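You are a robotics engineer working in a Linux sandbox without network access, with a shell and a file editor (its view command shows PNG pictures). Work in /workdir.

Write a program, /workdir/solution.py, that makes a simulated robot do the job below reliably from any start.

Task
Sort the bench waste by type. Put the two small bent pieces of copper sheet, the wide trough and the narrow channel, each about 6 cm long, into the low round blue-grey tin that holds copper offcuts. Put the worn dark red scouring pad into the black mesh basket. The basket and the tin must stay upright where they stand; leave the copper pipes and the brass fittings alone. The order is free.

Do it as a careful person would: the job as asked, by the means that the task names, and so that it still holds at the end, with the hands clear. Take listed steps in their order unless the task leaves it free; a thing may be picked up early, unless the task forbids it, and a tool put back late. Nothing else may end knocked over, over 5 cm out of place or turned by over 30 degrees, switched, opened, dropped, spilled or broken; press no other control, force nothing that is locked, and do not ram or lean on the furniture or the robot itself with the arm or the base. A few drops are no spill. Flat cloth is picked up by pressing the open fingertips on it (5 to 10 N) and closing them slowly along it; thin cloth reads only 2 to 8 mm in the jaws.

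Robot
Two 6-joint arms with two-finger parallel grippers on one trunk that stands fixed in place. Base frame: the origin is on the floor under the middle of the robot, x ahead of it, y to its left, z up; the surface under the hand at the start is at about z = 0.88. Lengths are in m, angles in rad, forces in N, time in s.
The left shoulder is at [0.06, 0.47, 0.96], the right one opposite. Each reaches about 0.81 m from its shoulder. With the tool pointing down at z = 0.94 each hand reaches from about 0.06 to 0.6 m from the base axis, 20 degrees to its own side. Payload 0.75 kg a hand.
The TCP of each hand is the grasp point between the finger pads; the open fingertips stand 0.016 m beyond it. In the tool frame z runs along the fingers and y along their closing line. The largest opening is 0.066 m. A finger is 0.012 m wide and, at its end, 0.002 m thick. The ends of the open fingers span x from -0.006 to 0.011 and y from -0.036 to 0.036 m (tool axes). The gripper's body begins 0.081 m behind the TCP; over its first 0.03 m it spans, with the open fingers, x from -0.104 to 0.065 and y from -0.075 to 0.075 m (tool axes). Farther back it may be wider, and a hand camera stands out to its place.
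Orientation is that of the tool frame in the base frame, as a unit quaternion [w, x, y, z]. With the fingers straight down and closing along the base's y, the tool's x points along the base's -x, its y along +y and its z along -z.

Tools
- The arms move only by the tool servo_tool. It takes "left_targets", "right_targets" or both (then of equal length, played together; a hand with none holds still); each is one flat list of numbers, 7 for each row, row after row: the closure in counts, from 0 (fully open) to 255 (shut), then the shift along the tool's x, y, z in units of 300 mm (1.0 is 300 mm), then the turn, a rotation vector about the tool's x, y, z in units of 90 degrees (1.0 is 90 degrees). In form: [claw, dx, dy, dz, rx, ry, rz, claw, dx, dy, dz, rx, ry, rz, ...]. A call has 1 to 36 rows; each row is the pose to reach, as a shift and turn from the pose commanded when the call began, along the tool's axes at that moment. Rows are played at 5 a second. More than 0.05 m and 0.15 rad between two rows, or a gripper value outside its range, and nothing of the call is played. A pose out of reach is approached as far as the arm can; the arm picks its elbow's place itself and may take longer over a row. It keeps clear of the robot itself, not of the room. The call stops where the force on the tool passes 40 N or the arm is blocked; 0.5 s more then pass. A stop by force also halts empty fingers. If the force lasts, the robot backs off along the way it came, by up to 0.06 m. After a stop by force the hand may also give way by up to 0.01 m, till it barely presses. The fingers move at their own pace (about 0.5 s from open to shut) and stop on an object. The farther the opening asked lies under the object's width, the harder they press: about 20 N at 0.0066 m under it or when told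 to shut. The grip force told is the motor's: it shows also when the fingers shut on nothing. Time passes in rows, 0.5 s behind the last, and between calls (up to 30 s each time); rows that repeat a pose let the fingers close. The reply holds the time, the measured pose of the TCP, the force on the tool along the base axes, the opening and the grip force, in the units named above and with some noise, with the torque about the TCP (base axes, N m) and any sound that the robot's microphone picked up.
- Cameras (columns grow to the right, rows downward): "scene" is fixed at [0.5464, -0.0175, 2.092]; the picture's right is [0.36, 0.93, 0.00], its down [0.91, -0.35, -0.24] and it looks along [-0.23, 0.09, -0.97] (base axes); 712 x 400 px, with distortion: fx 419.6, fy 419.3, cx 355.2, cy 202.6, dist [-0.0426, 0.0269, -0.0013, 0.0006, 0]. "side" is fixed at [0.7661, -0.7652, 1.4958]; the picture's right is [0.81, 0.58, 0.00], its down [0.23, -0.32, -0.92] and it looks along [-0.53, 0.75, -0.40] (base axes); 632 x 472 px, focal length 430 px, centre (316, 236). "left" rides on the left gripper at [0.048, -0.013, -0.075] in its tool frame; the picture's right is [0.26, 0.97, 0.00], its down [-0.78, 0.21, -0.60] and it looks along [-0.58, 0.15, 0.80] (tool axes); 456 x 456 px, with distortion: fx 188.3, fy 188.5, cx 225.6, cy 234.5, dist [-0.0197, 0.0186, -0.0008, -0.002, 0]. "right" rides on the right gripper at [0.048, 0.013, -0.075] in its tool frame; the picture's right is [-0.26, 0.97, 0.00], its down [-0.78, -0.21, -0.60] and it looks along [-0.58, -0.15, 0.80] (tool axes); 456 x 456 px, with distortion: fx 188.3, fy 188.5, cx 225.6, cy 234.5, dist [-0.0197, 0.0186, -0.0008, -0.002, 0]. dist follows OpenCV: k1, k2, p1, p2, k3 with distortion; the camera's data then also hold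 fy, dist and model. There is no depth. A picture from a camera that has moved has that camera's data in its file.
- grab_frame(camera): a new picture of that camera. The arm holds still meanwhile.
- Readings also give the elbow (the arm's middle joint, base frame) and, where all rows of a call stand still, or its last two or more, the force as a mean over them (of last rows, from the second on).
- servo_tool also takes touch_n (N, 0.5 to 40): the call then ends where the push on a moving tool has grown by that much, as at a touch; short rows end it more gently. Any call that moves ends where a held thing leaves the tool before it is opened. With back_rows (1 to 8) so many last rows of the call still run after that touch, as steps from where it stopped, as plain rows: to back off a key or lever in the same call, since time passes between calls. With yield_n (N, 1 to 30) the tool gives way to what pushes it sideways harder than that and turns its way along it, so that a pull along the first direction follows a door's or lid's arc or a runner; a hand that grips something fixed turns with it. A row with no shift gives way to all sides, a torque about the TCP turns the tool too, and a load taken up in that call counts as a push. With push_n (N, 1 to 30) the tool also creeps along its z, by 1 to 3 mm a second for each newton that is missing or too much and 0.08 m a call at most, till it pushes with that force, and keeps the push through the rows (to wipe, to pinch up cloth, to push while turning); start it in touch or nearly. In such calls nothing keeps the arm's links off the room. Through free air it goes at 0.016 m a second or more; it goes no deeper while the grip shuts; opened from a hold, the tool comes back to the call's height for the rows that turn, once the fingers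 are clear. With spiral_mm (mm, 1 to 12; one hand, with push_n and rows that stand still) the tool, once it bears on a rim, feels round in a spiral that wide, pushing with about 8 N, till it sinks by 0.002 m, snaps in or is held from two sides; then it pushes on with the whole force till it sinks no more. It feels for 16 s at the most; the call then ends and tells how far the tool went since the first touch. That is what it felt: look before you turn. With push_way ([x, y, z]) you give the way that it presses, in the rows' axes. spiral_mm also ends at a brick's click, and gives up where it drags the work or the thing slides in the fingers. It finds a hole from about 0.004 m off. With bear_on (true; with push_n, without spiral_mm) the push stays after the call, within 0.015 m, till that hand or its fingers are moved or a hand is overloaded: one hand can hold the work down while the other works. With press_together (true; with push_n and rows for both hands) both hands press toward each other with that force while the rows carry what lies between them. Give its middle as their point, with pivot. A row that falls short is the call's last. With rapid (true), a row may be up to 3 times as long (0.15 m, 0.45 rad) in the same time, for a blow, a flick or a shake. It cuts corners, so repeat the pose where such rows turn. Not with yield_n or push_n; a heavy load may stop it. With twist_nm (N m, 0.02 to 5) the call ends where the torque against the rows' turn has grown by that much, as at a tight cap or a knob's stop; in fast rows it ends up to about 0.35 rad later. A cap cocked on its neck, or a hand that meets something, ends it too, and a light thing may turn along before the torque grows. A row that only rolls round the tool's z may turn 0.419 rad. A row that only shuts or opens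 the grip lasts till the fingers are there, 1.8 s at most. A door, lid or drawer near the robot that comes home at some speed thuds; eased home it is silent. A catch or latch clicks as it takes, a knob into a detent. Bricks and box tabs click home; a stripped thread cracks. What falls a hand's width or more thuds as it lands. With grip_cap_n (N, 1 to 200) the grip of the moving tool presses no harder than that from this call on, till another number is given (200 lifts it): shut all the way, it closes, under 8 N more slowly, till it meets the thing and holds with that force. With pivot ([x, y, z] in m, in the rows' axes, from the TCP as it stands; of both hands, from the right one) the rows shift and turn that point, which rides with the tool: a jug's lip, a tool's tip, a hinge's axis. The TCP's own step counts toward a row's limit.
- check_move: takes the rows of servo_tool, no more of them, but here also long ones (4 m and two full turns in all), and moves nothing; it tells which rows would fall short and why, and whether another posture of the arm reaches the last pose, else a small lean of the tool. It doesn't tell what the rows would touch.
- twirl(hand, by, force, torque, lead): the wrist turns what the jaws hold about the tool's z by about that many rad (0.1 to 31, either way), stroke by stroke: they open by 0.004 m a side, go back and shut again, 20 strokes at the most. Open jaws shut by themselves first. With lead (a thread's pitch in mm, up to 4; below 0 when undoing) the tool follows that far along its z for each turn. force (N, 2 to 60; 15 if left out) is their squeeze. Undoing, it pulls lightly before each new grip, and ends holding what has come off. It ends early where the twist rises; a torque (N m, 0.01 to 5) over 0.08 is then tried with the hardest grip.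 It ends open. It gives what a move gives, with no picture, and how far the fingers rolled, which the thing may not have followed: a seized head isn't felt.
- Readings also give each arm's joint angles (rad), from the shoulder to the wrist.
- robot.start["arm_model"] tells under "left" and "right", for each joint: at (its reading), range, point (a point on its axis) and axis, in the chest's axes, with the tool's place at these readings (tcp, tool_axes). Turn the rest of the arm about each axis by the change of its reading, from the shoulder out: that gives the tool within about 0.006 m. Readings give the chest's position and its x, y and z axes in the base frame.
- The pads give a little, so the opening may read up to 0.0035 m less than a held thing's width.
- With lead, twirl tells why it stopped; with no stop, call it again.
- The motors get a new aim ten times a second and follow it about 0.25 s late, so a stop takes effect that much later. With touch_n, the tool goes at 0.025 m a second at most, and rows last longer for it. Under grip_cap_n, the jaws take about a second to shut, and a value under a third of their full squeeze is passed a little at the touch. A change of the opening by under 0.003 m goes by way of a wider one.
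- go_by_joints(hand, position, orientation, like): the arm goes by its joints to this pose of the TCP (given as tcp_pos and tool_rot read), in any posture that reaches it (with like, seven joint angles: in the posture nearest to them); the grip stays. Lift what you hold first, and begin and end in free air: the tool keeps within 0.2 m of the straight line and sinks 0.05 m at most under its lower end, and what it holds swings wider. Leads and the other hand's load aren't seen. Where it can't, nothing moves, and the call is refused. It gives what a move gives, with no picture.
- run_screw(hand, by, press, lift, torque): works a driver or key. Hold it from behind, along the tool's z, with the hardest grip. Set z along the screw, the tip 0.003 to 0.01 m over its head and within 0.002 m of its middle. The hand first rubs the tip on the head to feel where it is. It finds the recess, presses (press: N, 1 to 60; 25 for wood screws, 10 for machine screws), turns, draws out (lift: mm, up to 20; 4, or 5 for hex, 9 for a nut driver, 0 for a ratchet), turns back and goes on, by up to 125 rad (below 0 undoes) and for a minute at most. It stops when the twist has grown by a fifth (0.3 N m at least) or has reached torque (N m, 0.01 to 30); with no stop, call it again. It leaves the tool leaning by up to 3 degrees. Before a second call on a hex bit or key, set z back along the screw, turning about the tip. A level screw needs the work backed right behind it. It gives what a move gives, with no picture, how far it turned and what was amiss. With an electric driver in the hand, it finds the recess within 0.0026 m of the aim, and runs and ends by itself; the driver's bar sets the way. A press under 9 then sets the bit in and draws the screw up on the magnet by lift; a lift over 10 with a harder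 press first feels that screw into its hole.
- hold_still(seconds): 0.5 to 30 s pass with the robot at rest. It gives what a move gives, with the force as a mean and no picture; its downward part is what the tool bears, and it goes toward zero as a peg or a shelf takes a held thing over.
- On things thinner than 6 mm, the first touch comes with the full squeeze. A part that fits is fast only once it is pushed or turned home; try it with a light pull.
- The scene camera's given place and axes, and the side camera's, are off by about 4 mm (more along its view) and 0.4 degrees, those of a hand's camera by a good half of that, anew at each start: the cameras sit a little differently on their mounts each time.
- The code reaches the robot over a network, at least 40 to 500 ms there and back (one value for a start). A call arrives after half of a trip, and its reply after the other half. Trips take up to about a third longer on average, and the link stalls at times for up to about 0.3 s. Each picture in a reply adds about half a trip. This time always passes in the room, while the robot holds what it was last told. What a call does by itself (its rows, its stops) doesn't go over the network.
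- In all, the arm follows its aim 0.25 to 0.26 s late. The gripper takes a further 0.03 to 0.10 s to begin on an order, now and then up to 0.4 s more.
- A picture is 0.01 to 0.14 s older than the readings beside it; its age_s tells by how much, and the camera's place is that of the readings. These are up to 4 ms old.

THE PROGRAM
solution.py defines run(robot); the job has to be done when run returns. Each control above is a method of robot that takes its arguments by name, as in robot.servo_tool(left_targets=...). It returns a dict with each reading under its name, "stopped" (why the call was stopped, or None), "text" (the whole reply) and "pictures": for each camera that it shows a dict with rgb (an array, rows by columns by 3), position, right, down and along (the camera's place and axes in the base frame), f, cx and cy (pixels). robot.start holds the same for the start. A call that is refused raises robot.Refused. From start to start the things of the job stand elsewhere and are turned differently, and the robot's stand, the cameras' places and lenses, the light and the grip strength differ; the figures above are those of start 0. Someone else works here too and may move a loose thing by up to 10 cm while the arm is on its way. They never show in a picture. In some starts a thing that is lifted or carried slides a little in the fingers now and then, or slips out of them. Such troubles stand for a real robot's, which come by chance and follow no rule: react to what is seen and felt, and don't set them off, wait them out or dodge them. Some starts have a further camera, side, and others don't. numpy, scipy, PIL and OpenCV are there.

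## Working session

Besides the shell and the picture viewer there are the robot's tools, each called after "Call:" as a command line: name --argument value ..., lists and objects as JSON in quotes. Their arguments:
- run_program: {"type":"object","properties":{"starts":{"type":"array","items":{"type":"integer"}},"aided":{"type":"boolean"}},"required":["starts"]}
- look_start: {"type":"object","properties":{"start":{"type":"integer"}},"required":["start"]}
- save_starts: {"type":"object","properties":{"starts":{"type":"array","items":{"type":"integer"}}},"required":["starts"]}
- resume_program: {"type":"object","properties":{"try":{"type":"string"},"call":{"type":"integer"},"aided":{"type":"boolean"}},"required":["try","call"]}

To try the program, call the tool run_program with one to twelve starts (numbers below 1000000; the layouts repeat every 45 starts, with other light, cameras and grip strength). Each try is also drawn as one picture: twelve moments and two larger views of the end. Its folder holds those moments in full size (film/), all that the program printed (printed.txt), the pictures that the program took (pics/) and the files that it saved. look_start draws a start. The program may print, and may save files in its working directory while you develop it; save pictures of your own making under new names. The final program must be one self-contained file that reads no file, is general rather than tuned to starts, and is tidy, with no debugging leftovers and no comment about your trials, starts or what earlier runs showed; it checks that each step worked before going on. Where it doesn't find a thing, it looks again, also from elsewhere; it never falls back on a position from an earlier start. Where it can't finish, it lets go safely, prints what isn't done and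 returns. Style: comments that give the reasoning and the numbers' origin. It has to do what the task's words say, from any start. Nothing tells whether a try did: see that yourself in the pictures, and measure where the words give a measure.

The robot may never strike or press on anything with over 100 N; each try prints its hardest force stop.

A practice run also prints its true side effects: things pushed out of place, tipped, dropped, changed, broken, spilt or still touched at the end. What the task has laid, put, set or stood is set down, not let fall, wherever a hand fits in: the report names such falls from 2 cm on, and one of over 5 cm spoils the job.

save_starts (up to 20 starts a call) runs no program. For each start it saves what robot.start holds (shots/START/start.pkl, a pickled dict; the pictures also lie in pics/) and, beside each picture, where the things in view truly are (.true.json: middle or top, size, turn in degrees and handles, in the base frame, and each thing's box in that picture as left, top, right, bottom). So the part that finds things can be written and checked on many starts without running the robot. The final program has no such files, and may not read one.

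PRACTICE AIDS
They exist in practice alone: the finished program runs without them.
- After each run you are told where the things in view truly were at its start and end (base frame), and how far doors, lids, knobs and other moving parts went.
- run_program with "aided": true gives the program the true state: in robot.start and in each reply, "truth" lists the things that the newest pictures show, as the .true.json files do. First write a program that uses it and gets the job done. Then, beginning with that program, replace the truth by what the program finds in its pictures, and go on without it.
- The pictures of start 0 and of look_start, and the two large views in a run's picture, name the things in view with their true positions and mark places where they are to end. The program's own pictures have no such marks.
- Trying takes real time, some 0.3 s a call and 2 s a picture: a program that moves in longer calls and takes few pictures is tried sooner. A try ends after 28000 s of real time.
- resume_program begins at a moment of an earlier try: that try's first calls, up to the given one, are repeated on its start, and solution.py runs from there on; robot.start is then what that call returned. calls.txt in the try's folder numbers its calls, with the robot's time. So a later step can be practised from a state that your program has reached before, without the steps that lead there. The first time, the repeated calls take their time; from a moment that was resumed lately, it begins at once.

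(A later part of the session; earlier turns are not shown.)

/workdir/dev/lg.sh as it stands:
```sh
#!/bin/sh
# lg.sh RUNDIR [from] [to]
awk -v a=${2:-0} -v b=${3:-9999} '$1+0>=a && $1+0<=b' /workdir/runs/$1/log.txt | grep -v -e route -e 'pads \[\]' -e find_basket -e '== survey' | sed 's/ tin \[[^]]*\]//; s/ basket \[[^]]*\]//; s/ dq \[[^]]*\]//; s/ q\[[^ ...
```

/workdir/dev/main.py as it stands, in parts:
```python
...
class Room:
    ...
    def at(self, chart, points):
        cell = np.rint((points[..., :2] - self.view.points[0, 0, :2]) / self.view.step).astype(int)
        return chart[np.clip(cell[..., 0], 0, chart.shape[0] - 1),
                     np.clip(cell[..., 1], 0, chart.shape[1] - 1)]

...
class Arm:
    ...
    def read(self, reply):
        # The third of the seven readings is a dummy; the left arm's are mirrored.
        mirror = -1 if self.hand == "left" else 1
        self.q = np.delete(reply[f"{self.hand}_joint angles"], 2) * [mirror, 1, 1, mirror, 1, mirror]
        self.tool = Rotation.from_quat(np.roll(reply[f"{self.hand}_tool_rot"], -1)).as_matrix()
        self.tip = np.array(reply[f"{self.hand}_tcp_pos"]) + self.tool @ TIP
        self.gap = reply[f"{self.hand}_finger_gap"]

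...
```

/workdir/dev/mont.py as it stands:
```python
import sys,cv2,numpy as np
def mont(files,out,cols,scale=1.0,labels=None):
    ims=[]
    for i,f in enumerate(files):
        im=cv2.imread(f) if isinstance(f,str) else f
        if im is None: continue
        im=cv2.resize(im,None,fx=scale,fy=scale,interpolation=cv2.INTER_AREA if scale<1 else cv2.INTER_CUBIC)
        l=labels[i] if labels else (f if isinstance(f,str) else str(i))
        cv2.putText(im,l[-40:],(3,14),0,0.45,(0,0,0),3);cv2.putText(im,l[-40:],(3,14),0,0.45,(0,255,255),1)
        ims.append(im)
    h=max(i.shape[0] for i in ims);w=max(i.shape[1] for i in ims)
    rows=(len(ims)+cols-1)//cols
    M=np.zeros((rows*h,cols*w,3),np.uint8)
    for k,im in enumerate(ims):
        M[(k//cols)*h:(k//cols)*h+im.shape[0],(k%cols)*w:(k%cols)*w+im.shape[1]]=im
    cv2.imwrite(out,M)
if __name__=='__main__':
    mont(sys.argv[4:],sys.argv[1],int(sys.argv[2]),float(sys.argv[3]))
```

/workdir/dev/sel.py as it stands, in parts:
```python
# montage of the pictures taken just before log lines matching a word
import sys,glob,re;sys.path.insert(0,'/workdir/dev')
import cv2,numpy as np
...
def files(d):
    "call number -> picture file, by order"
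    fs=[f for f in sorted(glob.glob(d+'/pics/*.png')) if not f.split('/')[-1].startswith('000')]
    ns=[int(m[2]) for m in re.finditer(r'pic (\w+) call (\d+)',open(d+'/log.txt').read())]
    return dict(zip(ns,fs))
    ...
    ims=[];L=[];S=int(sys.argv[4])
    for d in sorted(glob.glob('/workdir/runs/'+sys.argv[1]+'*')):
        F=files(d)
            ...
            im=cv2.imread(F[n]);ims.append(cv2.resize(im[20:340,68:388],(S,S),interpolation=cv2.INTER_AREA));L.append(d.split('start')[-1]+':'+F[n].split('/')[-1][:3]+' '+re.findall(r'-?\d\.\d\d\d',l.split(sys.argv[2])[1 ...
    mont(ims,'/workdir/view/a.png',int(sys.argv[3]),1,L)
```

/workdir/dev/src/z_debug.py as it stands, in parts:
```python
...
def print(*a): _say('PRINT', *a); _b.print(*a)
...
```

Call:
run_program --starts '[0,2,5,6,9,13]' --aided true

```text
start 0: the program crashed; ended at 219 s after 116 calls; force stops 0; side effects: none; picture: runs/018_start0/film.png
truly, at the start (base frame, m): copper trough middle [0.504, -0.043, 0.884], turned 49.0 degrees; scrap tin middle [0.371, -0.274, 0.903], turned 46.0 degrees; copper channel middle [0.572, -0.168, 0.884], turned 166.0 degrees; scouring pad middle [0.332, -0.093, 0.886]; waste paper basket middle [0.42, 0.159, 1.025], turned -6.0 degrees; wire brush middle [0.26, 0.52, 0.9], turned -88.0 degrees; copper boiler plate middle [0.499, 0.46, 0.883], turned -90.0 degrees; pipe offcut middle [0.383, -0.285, 0.887], turned 46.0 degrees; pipe offcut middle [0.371, -0.273, 0.887], turned 46.0 degrees; pipe offcut middle [0.359, -0.262, 0.887], turned 46.0 degrees; union nut on the gauge pipe middle [0.483, -0.306, 0.886], turned -89.0 degrees; steel cab side middle [0.497, 0.63, 0.881], turned -90.0 degrees; pressure gauge middle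 [0.552, -0.317, 0.89], turned -89.0 degrees; bent copper pipe middle [0.56, -0.383, 0.887], turned -90.0 degrees; thick copper pipe middle [0.544, -0.295, 0.887], turned -90.0 degrees; timer dial middle [0.621, 0.486, 0.918], turned to 0.0 degrees (shut 0.0, open 120.0)
truly, at the end (base frame, m): copper trough middle [0.364, -0.278, 0.901], turned 10.0 degrees; scrap tin middle [0.371, -0.275, 0.903], turned 46.0 degrees; copper channel middle [0.362, -0.275, 0.893], turned 154.0 degrees; scouring pad middle [0.384, 0.186, 0.89]; waste paper basket middle [0.42, 0.159, 1.025], turned -6.0 degrees; wire brush middle [0.26, 0.52, 0.9], turned -88.0 degrees; vice jaw middle [0.214, 0.85, 0.948], slid to 0.0 (shut 0.0, open 0.08); steel cab side middle [0.497, 0.63, 0.881], turned -90.0 degrees; copper boiler plate middle [0.499, 0.46, 0.883], turned -90.0 degrees; vice screw bar middle [0.135, 0.85, 0.926], turned to 0.0 degrees (shut 0.0, open 200.0)
truly, parts that move: timer dial turns from 0 (shut) to 120 (open) degrees: 0 at the start, 0 to 0 on the way, 0 at the end; vice jaw slides from 0 (shut) to 80 (open) mm: 0 at the start, 0 to 0 on the way, 0 at the end; vice screw bar turns from 0 (shut) to 200 (open) degrees: 0 at the start, 0 to 0 on the way, 0 at the end; valve lever turns from 0 (shut) to 60 (open) degrees: -0 at the start, -0 to -0 on the way, -0 at the end; valve adjuster turns from -180 (shut) to 180 (open) degrees: 0 at the start, 0 to 0 on the way, -0 at the end; bath lid turns from 0 (shut) to 105 (open) degrees: -0 at the start, -0 to -0 on the way, -0 at the end; start button slides from 0 (shut) to 3 (open) mm: -0 at the start, -0 to -0 on the way, -0 at the end; valve adjuster turns from -180 (shut) to 180 (open) degrees: 0 at the start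, 0 to 0 on the way, 0 at the end
Looking again: the channel is not in the hand.
Traceback (most recent call last):
  File "solution.py", line 1176, in run
    try: _run(_Spy(robot))
         ~~~~^^^^^^^^^^^^^
  File "solution.py", line 1094, in run
    job.report()
    ~~~~~~~~~~^^
  File "solution.py", line 1084, in report
    undone += [f"{pieces} of the copper pieces not in the tin"] * (pieces > 0)
              ~~~~~~~~~~~~~~~~~~~~~~~~~~~~~~~~~~~~~~~~~~~~~~~~~~^~~~~~~~~~~~~~
TypeError: can't multiply sequence by non-int of type 'numpy.bool'

start 2: the program crashed; ended at 254 s after 152 calls; force stops 0; side effects: none; picture: runs/018_start2/film.png
truly, at the start (base frame, m): copper trough middle [0.511, 0.039, 0.884], turned 105.0 degrees; scrap tin middle [0.401, -0.325, 0.903], turned -15.0 degrees; copper channel middle [0.514, -0.04, 0.884], turned -61.0 degrees; scouring pad middle [0.296, -0.036, 0.886]; waste paper basket middle [0.427, 0.235, 1.025], turned -94.0 degrees; wire brush middle [0.26, 0.57, 0.9], turned -88.0 degrees; pipe offcut middle [0.397, -0.341, 0.887], turned -15.0 degrees; pipe offcut middle [0.402, -0.325, 0.887], turned -15.0 degrees; pipe offcut middle [0.406, -0.308, 0.887], turned -15.0 degrees; copper boiler plate middle [0.499, 0.51, 0.883], turned -90.0 degrees; union nut on the bent pipe middle [0.525, -0.314, 0.885], turned -90.0 degrees; steel parts tray middle [0.54, -0.61, 0.891], turned 0.0 degrees; steel cab side middle [0.497, 0.68, 0.881], turned -90.0 degrees; timer dial middle [0.621, 0.536, 0.918], turned to 0.0 degrees (shut 0.0, open 120.0); bent copper pipe middle [0.56, -0.333, 0.887], turned -90.0 degrees; pressure gauge middle [0.552, -0.267, 0.89], turned -89.0 degrees
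truly, at the end (base frame, m): copper trough middle [0.403, -0.318, 0.889], turned 106.0 degrees; scrap tin middle [0.401, -0.325, 0.903], turned -15.0 degrees; copper channel middle [0.397, -0.318, 0.891], turned -22.0 degrees; scouring pad middle [0.39, 0.258, 0.89]; waste paper basket middle [0.427, 0.235, 1.025], turned -94.0 degrees; wire brush middle [0.26, 0.57, 0.9], turned -88.0 degrees; copper boiler plate middle [0.499, 0.51, 0.883], turned -90.0 degrees; pen middle [0.3, -0.83, 0.885], turned -85.0 degrees; steel cab side middle [0.497, 0.68, 0.881], turned -90.0 degrees; pipe offcut middle [0.397, -0.342, 0.887], turned -19.0 degrees; vice jaw middle [0.214, 0.9, 0.948], slid to 0.0 (shut 0.0, open 0.08); steel parts tray middle [0.54, -0.61, 0.891], turned 0.0 degrees; index card middle [0.385, -0.815, 0.88], turned -87.0 degrees
truly, parts that move: timer dial turns from 0 (shut) to 120 (open) degrees: 0 at the start, 0 to 0 on the way, 0 at the end; vice jaw slides from 0 (shut) to 80 (open) mm: 0 at the start, 0 to 0 on the way, 0 at the end; valve adjuster turns from -180 (shut) to 180 (open) degrees: 0 at the start, 0 to 0 on the way, -0 at the end; bath lid turns from 0 (shut) to 105 (open) degrees: -0 at the start, -0 to -0 on the way, -0 at the end; pump lever turns from 0 (shut) to 30 (open) degrees: -0 at the start, -0 to -0 on the way, -0 at the end; valve adjuster turns from -180 (shut) to 180 (open) degrees: -0 at the start, -0 to -0 on the way, -0 at the end; valve adjuster turns from -180 (shut) to 180 (open) degrees: 0 at the start, 0 to 0 on the way, 0 at the end
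Carrying the pad: stopped in row 8 (left hand): the held thing left the tool; the commanded pose is now the measured one.
Looking again: the pad is not in the hand.
Traceback (most recent call last):
  File "solution.py", line 1176, in run
    try: _run(_Spy(robot))
         ~~~~^^^^^^^^^^^^^
  File "solution.py", line 1094, in run
    job.report()
    ~~~~~~~~~~^^
  File "solution.py", line 1084, in report
    undone += [f"{pieces} of the copper pieces not in the tin"] * (pieces > 0)
              ~~~~~~~~~~~~~~~~~~~~~~~~~~~~~~~~~~~~~~~~~~~~~~~~~~^~~~~~~~~~~~~~
TypeError: can't multiply sequence by non-int of type 'numpy.bool'

start 5: the program crashed; ended at 175 s after 99 calls; force stops 0; side effects: none; picture: runs/018_start5/film.png
truly, at the start (base frame, m): copper trough middle [0.584, -0.094, 0.884], turned 175.0 degrees; scrap tin middle [0.365, -0.333, 0.903], turned 24.0 degrees; copper channel middle [0.52, -0.12, 0.884], turned -90.0 degrees; scouring pad middle [0.31, -0.044, 0.886]; waste paper basket middle [0.378, 0.243, 1.025], turned -169.0 degrees; wire brush middle [0.31, 0.57, 0.9], turned -88.0 degrees; pipe offcut middle [0.372, -0.348, 0.887], turned 24.0 degrees; pipe offcut middle [0.365, -0.332, 0.887], turned 24.0 degrees; pipe offcut middle [0.358, -0.317, 0.887], turned 24.0 degrees; copper boiler plate middle [0.549, 0.51, 0.883], turned -90.0 degrees; union nut on the bent pipe middle [0.575, -0.314, 0.885], turned -90.0 degrees; steel parts tray middle [0.59, -0.61, 0.891], turned 0.0 degrees; steel cab side middle [0.547, 0.68, 0.881], turned -90.0 degrees; pressure gauge middle [0.602, -0.267, 0.89], turned -89.0 degrees; bent copper pipe middle [0.61, -0.333, 0.887], turned -90.0 degrees; timer dial middle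 [0.671, 0.536, 0.918], turned to 0.0 degrees (shut 0.0, open 120.0)
truly, at the end (base frame, m): copper trough middle [0.371, -0.336, 0.889], turned 148.0 degrees; scrap tin middle [0.365, -0.333, 0.903], turned 24.0 degrees; copper channel middle [0.362, -0.343, 0.895], turned -135.0 degrees; scouring pad middle [0.33, 0.258, 0.89]; waste paper basket middle [0.378, 0.243, 1.025], turned -169.0 degrees; wire brush middle [0.31, 0.57, 0.9], turned -88.0 degrees; vice jaw middle [0.264, 0.9, 0.948], slid to 0.0 (shut 0.0, open 0.08); pipe offcut middle [0.377, -0.352, 0.887], turned 11.0 degrees; pen middle [0.35, -0.83, 0.885], turned -85.0 degrees; pipe offcut middle [0.364, -0.32, 0.887], turned 27.0 degrees; pipe offcut middle [0.358, -0.317, 0.887], turned 24.0 degrees; copper boiler plate middle [0.549, 0.51, 0.883], turned -90.0 degrees
truly, parts that move: timer dial turns from 0 (shut) to 120 (open) degrees: 0 at the start, 0 to 0 on the way, 0 at the end; vice jaw slides from 0 (shut) to 80 (open) mm: 0 at the start, 0 to 0 on the way, 0 at the end; bath lid turns from 0 (shut) to 105 (open) degrees: -0 at the start, -0 to -0 on the way, -0 at the end; valve adjuster turns from -180 (shut) to 180 (open) degrees: 0 at the start, 0 to 0 on the way, -0 at the end; valve adjuster turns from -180 (shut) to 180 (open) degrees: 0 at the start, 0 to 0 on the way, 0 at the end; valve adjuster turns from -180 (shut) to 180 (open) degrees: -0 at the start, -0 to -0 on the way, -0 at the end; valve spindle slides from 0 (shut) to 2 (open) mm: -0 at the start, -0 to -0 on the way, -0 at the end
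Carrying the channel: stopped in row 4 (right hand): the held thing left the tool; the commanded pose is now the measured one.
Looking again: the channel is not in the hand.
Traceback (most recent call last):
  File "solution.py", line 1176, in run
    try: _run(_Spy(robot))
         ~~~~^^^^^^^^^^^^^
  File "solution.py", line 1094, in run
    job.report()
    ~~~~~~~~~~^^
  File "solution.py", line 1084, in report
    undone += [f"{pieces} of the copper pieces not in the tin"] * (pieces > 0)
              ~~~~~~~~~~~~~~~~~~~~~~~~~~~~~~~~~~~~~~~~~~~~~~~~~~^~~~~~~~~~~~~~
TypeError: can't multiply sequence by non-int of type 'numpy.bool'

start 6: the program crashed; ended at 402 s after 225 calls; force stops 0; side effects: none; picture: runs/018_start6/film.png
truly, at the start (base frame, m): copper trough middle [0.494, -0.111, 0.884], turned -108.0 degrees; scrap tin middle [0.274, -0.427, 0.903], turned -67.0 degrees; copper channel middle [0.552, -0.231, 0.884], turned 126.0 degrees; scouring pad middle [0.275, -0.164, 0.886]; waste paper basket middle [0.448, 0.175, 1.025], turned -96.0 degrees; wire brush middle [0.26, 0.47, 0.9], turned -88.0 degrees; pipe offcut middle [0.29, -0.421, 0.887], turned -67.0 degrees; pipe offcut middle [0.275, -0.427, 0.887], turned -67.0 degrees; pipe offcut middle [0.259, -0.434, 0.887], turned -67.0 degrees; copper boiler plate middle [0.499, 0.41, 0.883], turned -90.0 degrees; steel cab side middle [0.497, 0.58, 0.881], turned -90.0 degrees; union nut on the bent pipe middle [0.525, -0.414, 0.885], turned -90.0 degrees; pressure gauge middle [0.552, -0.367, 0.89], turned -89.0 degrees; thick copper pipe middle [0.544, -0.345, 0.887], turned -90.0 degrees; bent copper pipe middle [0.56, -0.433, 0.887], turned -90.0 degrees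; thin copper pipe middle [0.57, -0.351, 0.882], turned -90.0 degrees
truly, at the end (base frame, m): copper trough middle [0.272, -0.426, 0.894], turned -51.0 degrees; scrap tin middle [0.274, -0.427, 0.903], turned -67.0 degrees; copper channel middle [0.285, -0.445, 0.893], turned 51.0 degrees; scouring pad middle [0.426, 0.21, 0.89]; waste paper basket middle [0.448, 0.175, 1.025], turned -96.0 degrees; wire brush middle [0.26, 0.47, 0.9], turned -88.0 degrees; vice jaw middle [0.214, 0.8, 0.948], slid to 0.0 (shut 0.0, open 0.08); pipe offcut middle [0.29, -0.421, 0.887], turned -68.0 degrees; steel cab side middle [0.497, 0.58, 0.881], turned -90.0 degrees
truly, parts that move: vice jaw slides from 0 (shut) to 80 (open) mm: 0 at the start, 0 to 0 on the way, 0 at the end; bath lid turns from 0 (shut) to 105 (open) degrees: -0 at the start, -0 to -0 on the way, -0 at the end; timer dial turns from 0 (shut) to 120 (open) degrees: 0 at the start, 0 to 0 on the way, 0 at the end; start button slides from 0 (shut) to 3 (open) mm: -0 at the start, -0 to -0 on the way, -0 at the end; valve adjuster turns from -180 (shut) to 180 (open) degrees: 0 at the start, 0 to 0 on the way, 0 at the end; valve adjuster turns from -180 (shut) to 180 (open) degrees: 0 at the start, 0 to 0 on the way, 0 at the end; valve adjuster turns from -180 (shut) to 180 (open) degrees: -0 at the start, -0 to -0 on the way, -0 at the end; valve spindle slides from 0 (shut) to 2 (open) mm: -0 at the start, -0 to -0 on the way, -0 at the end
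Carrying the pad: stopped in row 5 (left hand): the held thing left the tool; the commanded pose is now the measured one.
Looking again: the pad is not in the hand.
Carrying the pad: stopped in row 2 (left hand): the held thing left the tool; the commanded pose is now the measured one.
Looking again: the pad is not in the hand.
Looking again: the channel is not in the hand.
Carrying the trough: stopped in row 4 (right hand): the held thing left the tool; the commanded pose is now the measured one.
Looking again: the trough is not in the hand.
Carrying the trough: stopped in row 4 (right hand): the held thing left the tool; the commanded pose is now the measured one.
Looking again: the trough is not in the hand.
Traceback (most recent call last):
  File "solution.py", line 1176, in run
    try: _run(_Spy(robot))
         ~~~~^^^^^^^^^^^^^
  File "solution.py", line 1094, in run
    job.report()
    ~~~~~~~~~~^^
  File "solution.py", line 1084, in report
    undone += [f"{pieces} of the copper pieces not in the tin"] * (pieces > 0)
              ~~~~~~~~~~~~~~~~~~~~~~~~~~~~~~~~~~~~~~~~~~~~~~~~~~^~~~~~~~~~~~~~
TypeError: can't multiply sequence by non-int of type 'numpy.bool'

start 9: the program crashed; ended at 216 s after 118 calls; force stops 0; side effects: none; picture: runs/018_start9/film.png
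truly, at the start (base frame, m): copper trough middle [0.535, -0.025, 0.884], turned 72.0 degrees; scrap tin middle [0.327, -0.132, 0.903], turned 106.0 degrees; copper channel middle [0.54, -0.139, 0.884], turned -22.0 degrees; scouring pad middle [0.444, -0.02, 0.886]; waste paper basket middle [0.405, 0.263, 1.025], turned 167.0 degrees; wire brush middle [0.31, 0.57, 0.9], turned -88.0 degrees; copper boiler plate middle [0.549, 0.51, 0.883], turned -90.0 degrees; union nut on the gauge pipe middle [0.533, -0.256, 0.886], turned -89.0 degrees; union nut on the bent pipe middle [0.575, -0.314, 0.885], turned -90.0 degrees; steel parts tray middle [0.59, -0.61, 0.891], turned 0.0 degrees; steel cab side middle [0.547, 0.68, 0.881], turned -90.0 degrees; pipe offcut middle [0.31, -0.137, 0.887], turned 106.0 degrees; pipe offcut middle [0.326, -0.132, 0.887], turned 106.0 degrees; pipe offcut middle [0.343, -0.127, 0.887], turned 106.0 degrees; pressure gauge middle [0.602, -0.267, 0.89], turned -89.0 degrees; bent copper pipe middle [0.61, -0.333, 0.887], turned -90.0 degrees
truly, at the end (base frame, m): copper trough middle [0.322, -0.13, 0.901], turned 100.0 degrees; scrap tin middle [0.327, -0.132, 0.903], turned 106.0 degrees; copper channel middle [0.321, -0.132, 0.893], turned 9.0 degrees; scouring pad middle [0.379, 0.29, 0.89]; waste paper basket middle [0.405, 0.263, 1.025], turned 167.0 degrees; wire brush middle [0.31, 0.57, 0.9], turned -88.0 degrees; vice jaw middle [0.264, 0.9, 0.948], slid to 0.0 (shut 0.0, open 0.08); pen middle [0.35, -0.83, 0.885], turned -85.0 degrees; copper boiler plate middle [0.549, 0.51, 0.883], turned -90.0 degrees
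truly, parts that move: vice jaw slides from 0 (shut) to 80 (open) mm: 0 at the start, 0 to 0 on the way, 0 at the end; valve lever turns from 0 (shut) to 60 (open) degrees: -0 at the start, -0 to -0 on the way, -0 at the end; valve adjuster turns from -180 (shut) to 180 (open) degrees: 0 at the start, 0 to 0 on the way, 0 at the end; valve adjuster turns from -180 (shut) to 180 (open) degrees: -0 at the start, -0 to -0 on the way, -0 at the end; valve adjuster turns from -180 (shut) to 180 (open) degrees: 0 at the start, 0 to 0 on the way, 0 at the end; timer dial turns from 0 (shut) to 120 (open) degrees: 0 at the start, 0 to 0 on the way, 0 at the end; start button slides from 0 (shut) to 3 (open) mm: -0 at the start, -0 to -0 on the way, -0 at the end; pump lever turns from 0 (shut) to 30 (open) degrees: -0 at the start, -0 to -0 on the way, -0 at the end
Traceback (most recent call last):
  File "solution.py", line 1176, in run
    try: _run(_Spy(robot))
         ~~~~^^^^^^^^^^^^^
  File "solution.py", line 1094, in run
    job.report()
    ~~~~~~~~~~^^
  File "solution.py", line 1084, in report
    undone += [f"{pieces} of the copper pieces not in the tin"] * (pieces > 0)
              ~~~~~~~~~~~~~~~~~~~~~~~~~~~~~~~~~~~~~~~~~~~~~~~~~~^~~~~~~~~~~~~~
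TypeError: can't multiply sequence by non-int of type 'numpy.bool'

start 13: the program crashed; ended at 273 s after 159 calls; force stops 0; side effects: none; picture: runs/018_start13/film.png
truly, at the start (base frame, m): copper trough middle [0.61, -0.007, 0.884], turned 30.0 degrees; scrap tin middle [0.387, -0.219, 0.903], turned 130.0 degrees; copper channel middle [0.577, -0.087, 0.884], turned -34.0 degrees; scouring pad middle [0.488, -0.086, 0.886]; waste paper basket middle [0.456, 0.203, 1.025], turned -92.0 degrees; wire brush middle [0.36, 0.62, 0.9], turned -88.0 degrees; pipe offcut middle [0.373, -0.23, 0.887], turned 130.0 degrees; pipe offcut middle [0.386, -0.219, 0.887], turned 130.0 degrees; pipe offcut middle [0.399, -0.208, 0.887], turned 130.0 degrees; copper boiler plate middle [0.599, 0.56, 0.883], turned -90.0 degrees; pen middle [0.4, -0.78, 0.885], turned -85.0 degrees; steel parts tray middle [0.64, -0.56, 0.891], turned 0.0 degrees; index card middle [0.485, -0.765, 0.88], turned -87.0 degrees
truly, at the end (base frame, m): copper trough middle [0.392, -0.214, 0.894], turned 20.0 degrees; scrap tin middle [0.387, -0.219, 0.903], turned 130.0 degrees; copper channel middle [0.382, -0.215, 0.903], turned -24.0 degrees; scouring pad middle [0.467, 0.242, 0.89]; waste paper basket middle [0.456, 0.203, 1.025], turned -92.0 degrees; wire brush middle [0.36, 0.62, 0.9], turned -88.0 degrees; pen middle [0.4, -0.78, 0.885], turned -85.0 degrees
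truly, parts that move: valve adjuster turns from -180 (shut) to 180 (open) degrees: 0 at the start, 0 to 0 on the way, 0 at the end; valve adjuster turns from -180 (shut) to 180 (open) degrees: -0 at the start, -0 to -0 on the way, -0 at the end; valve adjuster turns from -180 (shut) to 180 (open) degrees: 0 at the start, 0 to 0 on the way, -0 at the end; pump lever turns from 0 (shut) to 30 (open) degrees: -0 at the start, -0 to -0 on the way, -0 at the end; valve spindle slides from 0 (shut) to 2 (open) mm: -0 at the start, -0 to -0 on the way, -0 at the end; release lever turns from 0 (shut) to 90 (open) degrees: 0 at the start, 0 to 0 on the way, 0 at the end
Looking again: no trough where it was seen.
Looking again: no trough where it was seen.
Looking again: no trough where it was seen.
Traceback (most recent call last):
  File "solution.py", line 1176, in run
    try: _run(_Spy(robot))
         ~~~~^^^^^^^^^^^^^
  File "solution.py", line 1094, in run
    job.report()
    ~~~~~~~~~~^^
  File "solution.py", line 1084, in report
    undone += [f"{pieces} of the copper pieces not in the tin"] * (pieces > 0)
              ~~~~~~~~~~~~~~~~~~~~~~~~~~~~~~~~~~~~~~~~~~~~~~~~~~^~~~~~~~~~~~~~
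TypeError: can't multiply sequence by non-int of type 'numpy.bool'
```

```bash
cd /workdir; for s in 0 2 5 6 9 13; do echo "--- $s"; dev/lg.sh 018_start$s | grep -e land -e jaws -e STOP -e '== carry' -e in_hand -e PRINT -e '== slide' -e ease -e tin_below -e TEXT | sed 's/ F \[[^]]*\]//; s/ low [0-9.]*.*\( [0-9.]* [0-9.]* [0-9.]*\)$/\1/; s/Touch//; s/ gap0[0-9.]*//; s/jaws \[[^ ]* *[^ ]* \([^ ]*\) *\]/jaws \1/; s/ stopped in row.*left the tool/ LEFT/' | grep -v 'PRINT Carry' | cut -c1-110 | awk '{ if ($2=="==") printf "\n%s", $0; else {$1=""; printf ";%s", $0} }' | sed 's/; r /; /g; s/; l /; /g; s/tin_below \[\[[^]]*\],/tin/g; s/\[ /[/g'; echo; done
```

```text
--- 0

 6.2 == slide pad(0.3250 -0.0925 a67 s0.82) (right c0.23 tilt0 hd-20 d0.485 by [0. -0.024]); land [0.328 -0.097 0.891] 892.3 891.2 891.0
 38.6 == carry pad(0.3250 -0.1150 a88 s0.81) (left c0.00 tilt45 hd-47 d0.471); land [0.307 -0.082 0.884] 884.4 884.3 883.9; jaws [0.31 -0.08 0.882] g 0.0066 7.7; jaws 0.994 g 0.0249 0.1
103.1 == carry channel(0.5675 -0.1675 a0 s0.75) (right c0.02 tilt22 hd0 d0.542); land [0.576 -0.175 0.881] 880.9 880.9 880.9; jaws [0.577 -0.174 0.88 ] g 0.015 19.9; tin 0.856]; in_hand [True, -0.001]; land [0.364 -0.271 0.906] 914.5 911.9 906.0; jaws [0.363 -0.271 0.905] g 0.0272 0.0
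142.2 == carry trough(0.5000 -0.0425 a110 s0.70) (right c0.10 tilt44 hd-260 d0.553); land [0.523 -0.024 0.896] 896.1 895.9 896.0; jaws [0.524 -0.024 0.896] g 0.0 15.9; in_hand [False, 0.023]; PRINT Looking again: the channel is not in the hand.
173.7 == carry trough(0.5000 -0.0425 a90 s0.73) (right c0.06 tilt30 hd80 d0.546); land [0.511 -0.036 0.889] 889.6 889.0 888.9; jaws [0.51 -0.035 0.89 ] g 0.0039 19.7; in_hand [True, -0.014]; tin 0.846]; in_hand [True, -0.013]; land [0.354 -0.267 0.919] 927.2 924.0 918.6; jaws [0.354 -0.267 0.918] g 0.0123 0.0
--- 2

 5.6 == carry pad(0.2975 -0.0350 a134 s0.81) (left c0.00 tilt45 hd-1 d0.498); land [0.261 -0.022 0.883] 883.1 883.1 882.8; jaws [0.261 -0.023 0.883] g 0.0081 12.6; in_hand [True, -0.004]; STOP call 24 LEFT; TEXT heard: thud; in_hand [False, -0.001]; PRINT Looking again: the pad is not in the hand.
 43.9 == carry pad(0.3300 -0.0725 a121 s0.82) (left c0.05 tilt45 hd-14 d0.500); land [0.297 -0.051 0.883] 882.8 882.7 882.7; jaws [0.297 -0.052 0.883] g 0.0075 13.0; jaws 0.981 g 0.025 0.8; TEXT heard: thud
 95.4 == slide trough(0.5125 0.0425 a170 s0.83) (right c0.35 tilt43 hd49 d0.557 by [-0.075 -0.05 ]); land [0.519 0.049 0.887] 887.3 887.1 887.3
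135.5 == carry trough(0.4550 -0.0125 a160 s0.75) (right c0.10 tilt44 hd-10 d0.552); land [0.444 -0.012 0.881] 880.9 880.7 881.0; jaws [0.444 -0.012 0.88 ] g 0.0259 22.3; jaws [0.444 -0.013 0.881] g 0.0338 0.0; ease 880.5 880.9 882.5 882.1 882.4 884.9; jaws [0.444 -0.012 0.886] g 0.0004 23.2; in_hand [True, 0.014]; tin 0.912]; in_hand [True, 0.013]; land [0.4 -0.329 0.922] 929.8 924.0 922.3; jaws [0.4 -0.329 0.92 ] g 0.0129 0.2
183.3 == slide channel(0.5425 0.0125 a160 s0.84) (right c0.34 tilt50 hd70 d0.555 by [-0.1 -0.1]); land [0.553 0.028 0.891] 891.7 891.0 890.9
222.7 == carry channel(0.4525 -0.1050 a150 s0.81) (right c0.01 tilt12 hd-30 d0.542); land [0.449 -0.111 0.881] 881.4 881.3 881.3; jaws [0.45 -0.111 0.881] g 0.0149 23.7; tin 0.906]; in_hand [True, -0.001]; land [0.398 -0.32 0.901] 910.3 905.7 901.2; jaws [0.398 -0.32 0.899] g 0.0273 0.1
--- 5

 5.8 == carry pad(0.3200 -0.0450 a43 s0.85) (left c0.09 tilt45 hd-2 d0.529); land [0.275 -0.05 0.885] 885.1 884.7 884.7; jaws [0.274 -0.05 0.884] g 0.0074 17.1; in_hand [True, -0.008]; jaws 0.975 g 0.0249 0.2
 68.8 == carry trough(0.5925 -0.0950 a60 s0.85) (right c0.06 tilt37 hd60 d0.552); land [0.586 -0.094 0.885] 885.9 885.2 885.1; jaws [0.588 -0.094 0.888] g 0.0002 33.2; in_hand [True, 0.010]; tin 0.899]; in_hand [True, 0.012]; land [0.372 -0.344 0.92 ] 926.6 924.5 920.4; jaws [0.372 -0.344 0.919] g 0.0128 0.0
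106.0 == carry channel(0.5300 -0.1200 a110 s0.82) (right c0.08 tilt37 hd-260 d0.551); land [0.52 -0.108 0.89 ] 890.9 890.8 890.2; jaws [0.52 -0.107 0.892] g 0.0118 32.4; STOP call 70 LEFT; in_hand [False, 0.000]; PRINT Looking again: the channel is not in the hand.
134.8 == carry channel(0.5225 -0.1225 a100 s0.81) (right c0.08 tilt37 hd90 d0.524); land [0.516 -0.112 0.887] 887.0 886.9 886.8; jaws [0.517 -0.111 0.887] g 0.0146 30.9; tin 0.888]; in_hand [True, -0.002]; land [0.367 -0.337 0.912] 918.1 915.0 911.7; jaws [0.367 -0.337 0.911] g 0.0265 0.0
--- 6

 6.0 == carry pad(0.2775 -0.1675 a165 s0.82) (left c0.00 tilt45 hd-60 d0.501); land [0.253 -0.132 0.886] 886.0 886.1 885.9; jaws [0.254 -0.132 0.884] g 0.0078 14.2; in_hand [True, -0.000]; STOP call 24 LEFT; TEXT heard: thud; in_hand [False, -0.019]; PRINT Looking again: the pad is not in the hand.
 52.6 == carry pad(0.4450 -0.1450 a75 s0.84) (left c0.19 tilt45 hd-48 d0.547); land [0.436 -0.105 0.887] 886.8 886.8 886.7; jaws [0.437 -0.105 0.888] g 0.0071 12.8; in_hand [True, -0.010]; STOP call 49 LEFT; in_hand [False, -0.011]; PRINT Looking again: the pad is not in the hand.
 97.5 == carry pad(0.4575 -0.1475 a97 s0.84) (left c0.08 tilt45 hd-38 d0.562); land [0.439 -0.112 0.886] 886.3 885.8 885.7; jaws [0.439 -0.113 0.886] g 0.0078 14.1; in_hand [True, -0.010]; jaws 0.991 g 0.0252 0.0
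165.3 == carry channel(0.5525 -0.2350 a140 s0.86) (right c0.01 tilt12 hd-40 d0.547); land [0.552 -0.238 0.886] 887.0 886.2 885.9; jaws [0.553 -0.239 0.887] g 0.0 16.5; in_hand [False, 0.000]; PRINT Looking again: the channel is not in the hand.
192.0 == carry trough(0.4925 -0.1150 a140 s0.85) (right c0.04 tilt22 hd-30 d0.552); land [0.492 -0.12 0.89 ] 891.1 890.2 889.5; jaws [0.492 -0.12 0.889] g 0.0003 20.9; STOP call 120 LEFT; in_hand [False, 0.006]; PRINT Looking again: the trough is not in the hand.
222.6 == carry trough(0.4975 -0.1200 a150 s0.89) (right c0.06 tilt30 hd-20 d0.527); land [0.5 -0.128 0.881] 881.3 881.2 881.0; jaws [0.5 -0.128 0.881] g 0.0264 21.1; STOP call 141 LEFT; in_hand [False, 0.020]; PRINT Looking again: the trough is not in the hand.
258.4 == carry trough(0.4975 -0.1275 a160 s0.86) (right c0.05 tilt12 hd-10 d0.546); land [0.498 -0.13 0.88 ] 880.2 880.2 880.2; jaws [0.5 -0.13 0.88] g 0.0261 20.7; jaws [0.5 -0.129 0.88 ] g 0.0345 0.8; ease 879.9 879.8 880.1 880.3 880.6 880.8 884.8; jaws [0.499 -0.129 0.885] g 0.0005 20.8; in_hand [True, -0.013]; tin 0.769]; in_hand [True, -0.011]; land [0.265 -0.417 0.908] 916.3 913.0 908.0; jaws [0.265 -0.417 0.907] g 0.0128 0.1
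312.9 == carry channel(0.5575 -0.2300 a140 s0.84) (right c0.06 tilt30 hd-30 d0.515); land [0.56 -0.235 0.886] 887.1 885.9 886.3; jaws [0.562 -0.236 0.888] g 0.0 17.1; in_hand [True, -0.004]; tin 0.837]; in_hand [False, 0.000]; land [0.268 -0.425 0.919] 927.3 923.6 919.0; jaws [0.268 -0.425 0.918] g 0.0123 0.1
351.6 == carry channel(0.5625 -0.2250 a140 s0.83) (right c0.07 tilt25 hd-220 d0.542); land [0.565 -0.234 0.881] 881.2 881.1 881.2; jaws [0.566 -0.234 0.88 ] g 0.0147 19.2; tin 0.808]; in_hand [True, -0.000]; land [0.269 -0.428 0.91 ] 918.6 914.1 909.8; jaws [0.269 -0.428 0.909] g 0.0266 0.0
--- 9

 5.9 == slide pad(0.4450 -0.0275 a92 s0.82) (right c0.24 tilt20 hd49 d0.536 by [-0.025 0. ]); land [0.443 -0.019 0.889] 890.6 889.6 889.5
 41.6 == carry pad(0.4475 -0.0450 a110 s0.83) (left c0.00 tilt45 hd-25 d0.487); land [0.414 -0.015 0.886] 886.7 885.9 885.8; jaws [0.414 -0.014 0.885] g 0.007 14.0; in_hand [True, -0.010]; jaws 0.976 g 0.0252 0.2
 98.8 == carry channel(0.5425 -0.1450 a170 s0.83) (right c0.02 tilt22 hd-10 d0.545); land [0.545 -0.141 0.882] 881.9 882.0 882.0; jaws [0.545 -0.141 0.882] g 0.0149 28.9; tin 0.879]; in_hand [True, 0.003]; land [0.324 -0.136 0.908] 916.2 911.8 907.8; jaws [0.324 -0.136 0.906] g 0.0271 0.1
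134.5 == slide trough(0.5375 -0.0275 a130 s0.81) (right c0.31 tilt43 hd68 d0.540 by [-0.05 -0.125]); land [0.532 -0.014 0.885] 885.4 884.5 884.6
173.8 == carry trough(0.4925 -0.1400 a150 s0.86) (right c0.04 tilt30 hd-30 d0.526); land [0.499 -0.131 0.884] 883.8 883.7 883.7; jaws [0.499 -0.132 0.884] g 0.0256 28.9; jaws [0.499 -0.131 0.884] g 0.0347 0.7; ease 883.7 883.6 883.8 887.1; jaws [0.499 -0.131 0.888] g 0.0004 28.7; in_hand [True, 0.012]; tin 0.870]; in_hand [True, 0.010]; land [0.324 -0.142 0.92 ] 928.2 924.4 919.8; jaws [0.323 -0.143 0.918] g 0.0127 0.0
--- 13

 5.8 == slide pad(0.4875 -0.0875 a81 s0.84) (right c0.25 tilt20 hd17 d0.531 by [-0.025 -0.025]); land [0.49 -0.079 0.89 ] 890.5 889.4 889.6
 40.0 == carry pad(0.4900 -0.1050 a100 s0.83) (left c0.00 tilt45 hd-35 d0.545); land [0.468 -0.088 0.891] 891.4 891.1 891.1; jaws [0.466 -0.09 0.893] g 0.0038 24.4; in_hand [True, -0.009]; jaws 0.998 g 0.025 0.0
 92.9 == slide trough(0.6125 -0.0050 a90 s0.91) (right c0.49 tilt50 hd40 d0.574 by [-0.15 0. ]); PRINT Looking again: no trough where it was seen.
112.1 == slide trough(0.6125 -0.0050 a90 s0.91) (right c0.49 tilt50 hd40 d0.574 by [-0.15 0. ]); PRINT Looking again: no trough where it was seen.
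132.0 == slide trough(0.6125 -0.0050 a90 s0.91) (right c0.49 tilt50 hd40 d0.574 by [-0.15 0. ]); PRINT Looking again: no trough where it was seen.
151.6 == slide trough(0.6125 -0.0050 a90 s0.91) (right c0.49 tilt50 hd40 d0.574 by [-0.15 0. ]); land [0.621 -0. 0.89 ] 890.2 890.1 890.1
187.5 == carry trough(0.5075 0.0000 a90 s0.87) (right c0.09 tilt44 hd80 d0.543); land [0.505 0.002 0.886] 885.9 885.8 885.7; jaws 0.886 g 0.0259 24.9; jaws 0.886 g 0.0338 0.0; ease 886.0 886.0 886.2 886.2 885.9 886.4 887.2 889.8; jaws 0.893 g 0.0004 25.0; in_hand [True, -0.002]; tin 0.922]; in_hand [True, -0.011]; land [0.376 -0.217 0.923] 932.8 928.1 923.5; jaws [0.376 -0.217 0.923] g 0.0121 0.0
234.9 == carry channel(0.5775 -0.0875 a160 s0.84) (right c0.15 tilt44 hd-10 d0.562); land [0.587 -0.085 0.887] 886.7 886.6 886.7; jaws [0.586 -0.084 0.886] g 0.0142 23.6; tin 0.785]; in_hand [True, 0.002]; land [0.386 -0.217 0.919] 927.9 921.3 919.1; jaws [0.386 -0.217 0.919] g 0.0262 0.1
```

```bash
cd /workdir; f() { dev/lg.sh $1 $2 $3 | grep -v -e 'pic scene' -e plan_ -e find_ | sed 's/ pad \[[^]]*\]//'; echo; }; f 018_start6 170 190;  f 018_start6 320 338; f 018_start0 148 165; f 018_start13 95 105;  f 018_start13 155 168; cat > dev/at.py <<'E'
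# at.py cols size run:call ...  -> montage of whole pictures
import sys,glob;sys.path.insert(0,'/workdir/dev')
import cv2
from sel import files;from mont import mont
ims=[];L=[];S=int(sys.argv[2])
for a in sys.argv[3:]:
    r,ns=a.split(':');F=files('/workdir/runs/'+r.replace('s','_start'))
    for n in ns.split(','):
        im=cv2.imread(F[int(n)]);ims.append(cv2.resize(im,(S,S*im.shape[0]//im.shape[1]),interpolation=cv2.INTER_AREA));L.append(r+':'+n)
mont(ims,'/workdir/view/a.png',int(sys.argv[1]),1,L)
E
```

```text
172.6 r go [ 0.56 -0.229 0.965] err [ 1. 4. -2.] F [-18. -11. -6.] g 0.0512 
172.6 pic right call 96 trough [0.494, -0.112, 0.884] channel [0.552, -0.231, 0.884]
172.6 pieces [channel(0.5480 -0.2365 a140 s0.92), channel(0.6005 -0.3115 a75 s0.69)] 
175.4 r go [ 0.551 -0.236 0.914] err [-2. 0. -2.] F [2. 2. 4.] g 0.0512 
175.4 pic right call 98 trough [0.494, -0.112, 0.884] channel [0.552, -0.231, 0.884]
175.4 pieces [channel(0.5495 -0.2365 a140 s0.91), channel(0.5915 -0.3445 a55 s0.60)] 
178.2 r go [ 0.553 -0.237 0.896] err [ 0. -0. 2.] F [-15. -8. 0.] g 0.0512 
182.6 r land [ 0.552 -0.238 0.886] low 0.869 896.2 893.4 887.0 886.2 885.9 F [-16. -9. -2.]
184.7 r jaws [ 0.553 -0.239 0.887] F [-3. -2. 2.] g 0.0 16.5
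186.5 r go [ 0.557 -0.237 0.958] err [-1. -0. 3.] F [11. 6. -4.] g 0.0 
186.5 pic right call 106 trough [0.494, -0.112, 0.884] channel [0.557, -0.226, 0.884]
186.5 in_hand [False, 0.000] 
186.5 PRINT Looking again: the channel is not in the hand.

323.2 r go [ 0.562 -0.236 0.917] err [-0. -1. -0.] F [-15. -11. -2.] g 0.0538 
323.2 pic right call 183 trough [0.272, -0.426, 0.894] channel [0.557, -0.226, 0.884]
323.2 pieces [channel(0.5560 -0.2345 a135 s0.89), channel(0.6040 -0.3140 a70 s0.87)] 1.4s
326.7 r go [ 0.562 -0.235 0.898] err [0. 2. 3.] F [-6. -3. 3.] g 0.0538 
331.0 r land [ 0.56 -0.235 0.886] low 0.871 898.4 893.2 887.1 885.9 886.3 F [-14. -10. -1.]
333.1 r jaws [ 0.562 -0.236 0.888] F [1. 0. 4.] g 0.0 17.1
334.8 r go [ 0.565 -0.233 0.955] err [-1. -0. 1.] F [ 3. 2. -7.] g 0.0 
334.8 pic right call 191 trough [0.272, -0.426, 0.894] channel [0.561, -0.222, 0.884]
334.8 in_hand [True, -0.004] 
334.8 == put_in_tin

151.9 r go [ 0.499 -0.03 0.966] err [-4. 3. -3.] F [-18. -12. -1.] g 0.0542 
151.9 pic right call 77 trough [0.504, -0.043, 0.884] channel [0.363, -0.274, 0.893]
151.9 pieces [trough(0.5120 -0.0320 a110 s0.93), trough(0.5360 -0.0350 a25 s0.15)] 
154.9 r go [ 0.511 -0.026 0.913] err [-3. -3. -6.] F [-4. -4. 4.] g 0.0567 
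154.9 pic right call 79 trough [0.504, -0.043, 0.884] channel [0.363, -0.274, 0.893]
154.9 pieces [channel(0.5180 -0.0335 a100 s0.73), channel(0.4985 -0.0125 a170 s0.32)] 
157.7 r go [ 0.522 -0.024 0.901] err [3. 2. 4.] F [-20. -12. -0.] g 0.0542 
161.8 r land [ 0.523 -0.024 0.896] low 0.872 901.1 899.4 896.1 895.9 896.0 F [-20. -12. 1.]
164.1 r jaws [ 0.524 -0.024 0.896] F [-5. -3. 2.] g 0.0 15.9

 97.7 r go [ 0.52 -0.489 1.206] err [ 3. -2. 5.] F [-14. 0. -12.] g 0.0453 
100.1 r go [ 0.649 -0.268 1.106] err [-0. 0. -6.] F [-20. -7. -8.] g 0.0453 
102.9 r go [0.63 0.002 0.974] err [ 2. -0. 2.] F [-22. -19. -2.] g 0.0453 
102.9 pic right call 58 trough [0.61, -0.007, 0.884] channel [0.577, -0.087, 0.884]
102.9 pieces [channel(0.6185 0.0010 a100 s0.21), channel(0.6335 0.0055 a160 s0.16)] 
102.9 PRINT Looking again: no trough where it was seen.

156.4 r go [ 0.511 -0.493 1.206] err [1. 0. 4.] F [-14. -0. -11.] g 0.0451 
159.1 r go [ 0.65 -0.259 1.106] err [-1. 1. -3.] F [-20. -7. -7.] g 0.0451 
161.9 r go [0.626 0.004 0.968] err [-1. 1. -3.] F [-22. -18. -2.] g 0.0451 
161.9 pic right call 88 trough [0.61, -0.007, 0.884] channel [0.577, -0.087, 0.884]
161.9 pieces [channel(0.6140 0.0025 a110 s0.58), channel(0.6245 0.0205 a50 s0.23)] 1.1s
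165.2 r go [0.629 0.009 0.919] err [ 1. -1. -1.] F [-25. -22. -2.] g 0.0451 
165.2 pic right call 90 trough [0.61, -0.007, 0.884] channel [0.577, -0.087, 0.884]
165.2 pieces [channel(0.6110 -0.0065 a85 s0.84), channel(0.5975 0.0175 a150 s0.33)] 
```

```bash
cd /workdir; python3 dev/at.py 4 380 018s6:98,106,183,191 018s0:77,79 018s13:58,88,90
```

```text
(no output)
```

View /workdir/view/a.png

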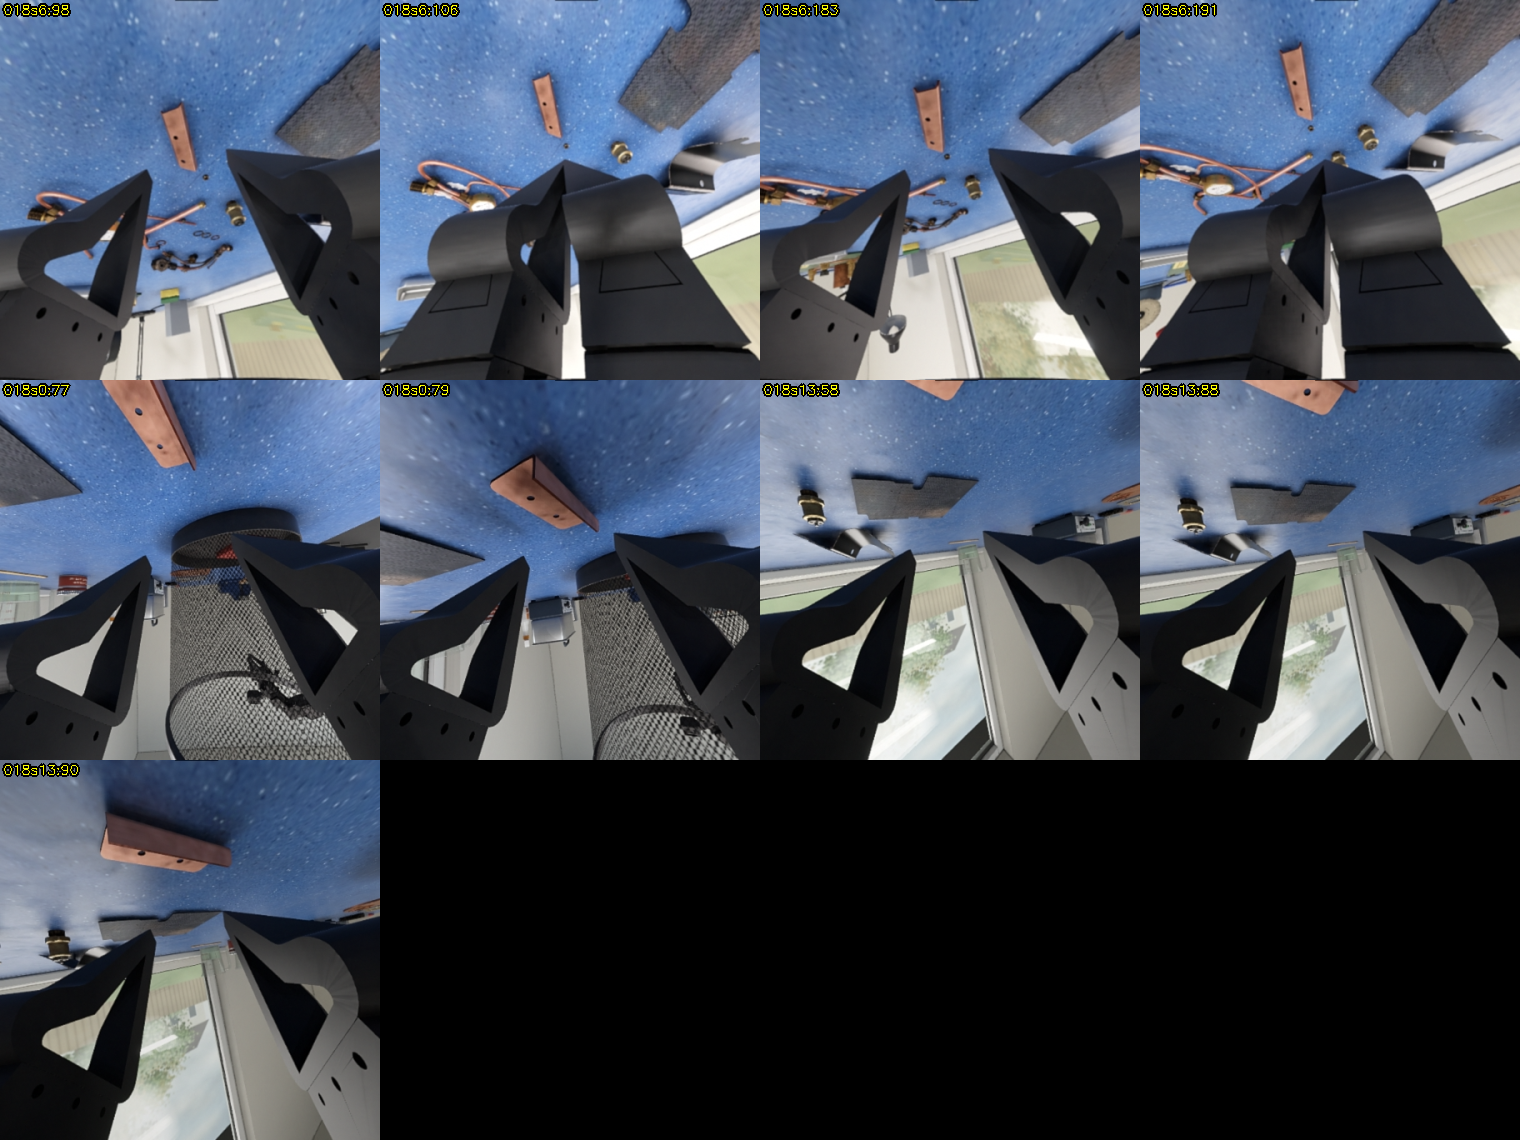

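```bash
cd /workdir; cat > dev/padv.py <<'E'
import sys,glob,re;sys.path.insert(0,'/workdir/dev')
import cv2
from sel import *
ims=[];L=[];S=int(sys.argv[2])
for d in sorted(glob.glob('/workdir/runs/'+sys.argv[1]+'*')):
    F=files(d);log=open(d+'/log.txt').read()
    for blk in log.split('== carry pad')[1:]:
        blk=blk.split('== survey')[0];ns=[int(x) for x in re.findall(r'pic left call (\d+)',blk.split('== put')[0])]
        g=re.findall(r' g (\d\.\d+)',blk.split('jaws',1)[1])
        print(d[-7:],ns,'LEFT' if 'left the tool' in blk else 'ok',*g[:9])
        if 'in_hand' in blk.split('== put')[0]:
            for n in ns[-2:]:
                ims.append(cv2.resize(cv2.imread(F[n])[0:340,58:398],(S,S),interpolation=cv2.INTER_AREA));L.append(d[-2:]+':%d'%n+(' LEFT' if 'left the tool' in blk else ''))
mont(ims,'/workdir/view/a.png',6,1,L)
E
python3 dev/padv.py 018 260
```

```text
_start0 [26, 28] ok 0.0066 0.0059 0.0059 0.0059 0.0058 0.0249 0.0249 0.0295 0.0295
start13 [27, 29, 37] ok 0.0038 0.0035 0.0033 0.0033 0.0032 0.0029 0.025 0.025 0.0297
_start2 [10, 12, 22] LEFT 0.0081 0.0037 0.0 0.03 0.03
_start2 [37, 39] ok 0.0075 0.0058 0.0058 0.0058 0.0057 0.0057 0.025 0.0247 0.03
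_start5 [12, 14, 22] ok 0.0074 0.0038 0.0038 0.0038 0.0038 0.0037 0.0249 0.0247 0.0295
_start6 [10, 12, 20] LEFT 0.0078 0.0014 0.0015 0.0 0.03 0.03 0.03
_start6 [38, 40, 47] LEFT 0.0071 0.0039 0.0002 0.0301 0.0301 0.0301
_start6 [66, 68, 78] ok 0.0078 0.0036 0.0034 0.0034 0.0034 0.0034 0.0252 0.0252 0.0306
_start9 [27, 29, 37] ok 0.007 0.0035 0.0 0.0 0.0 0.0 0.0252 0.0252 0.0299
```

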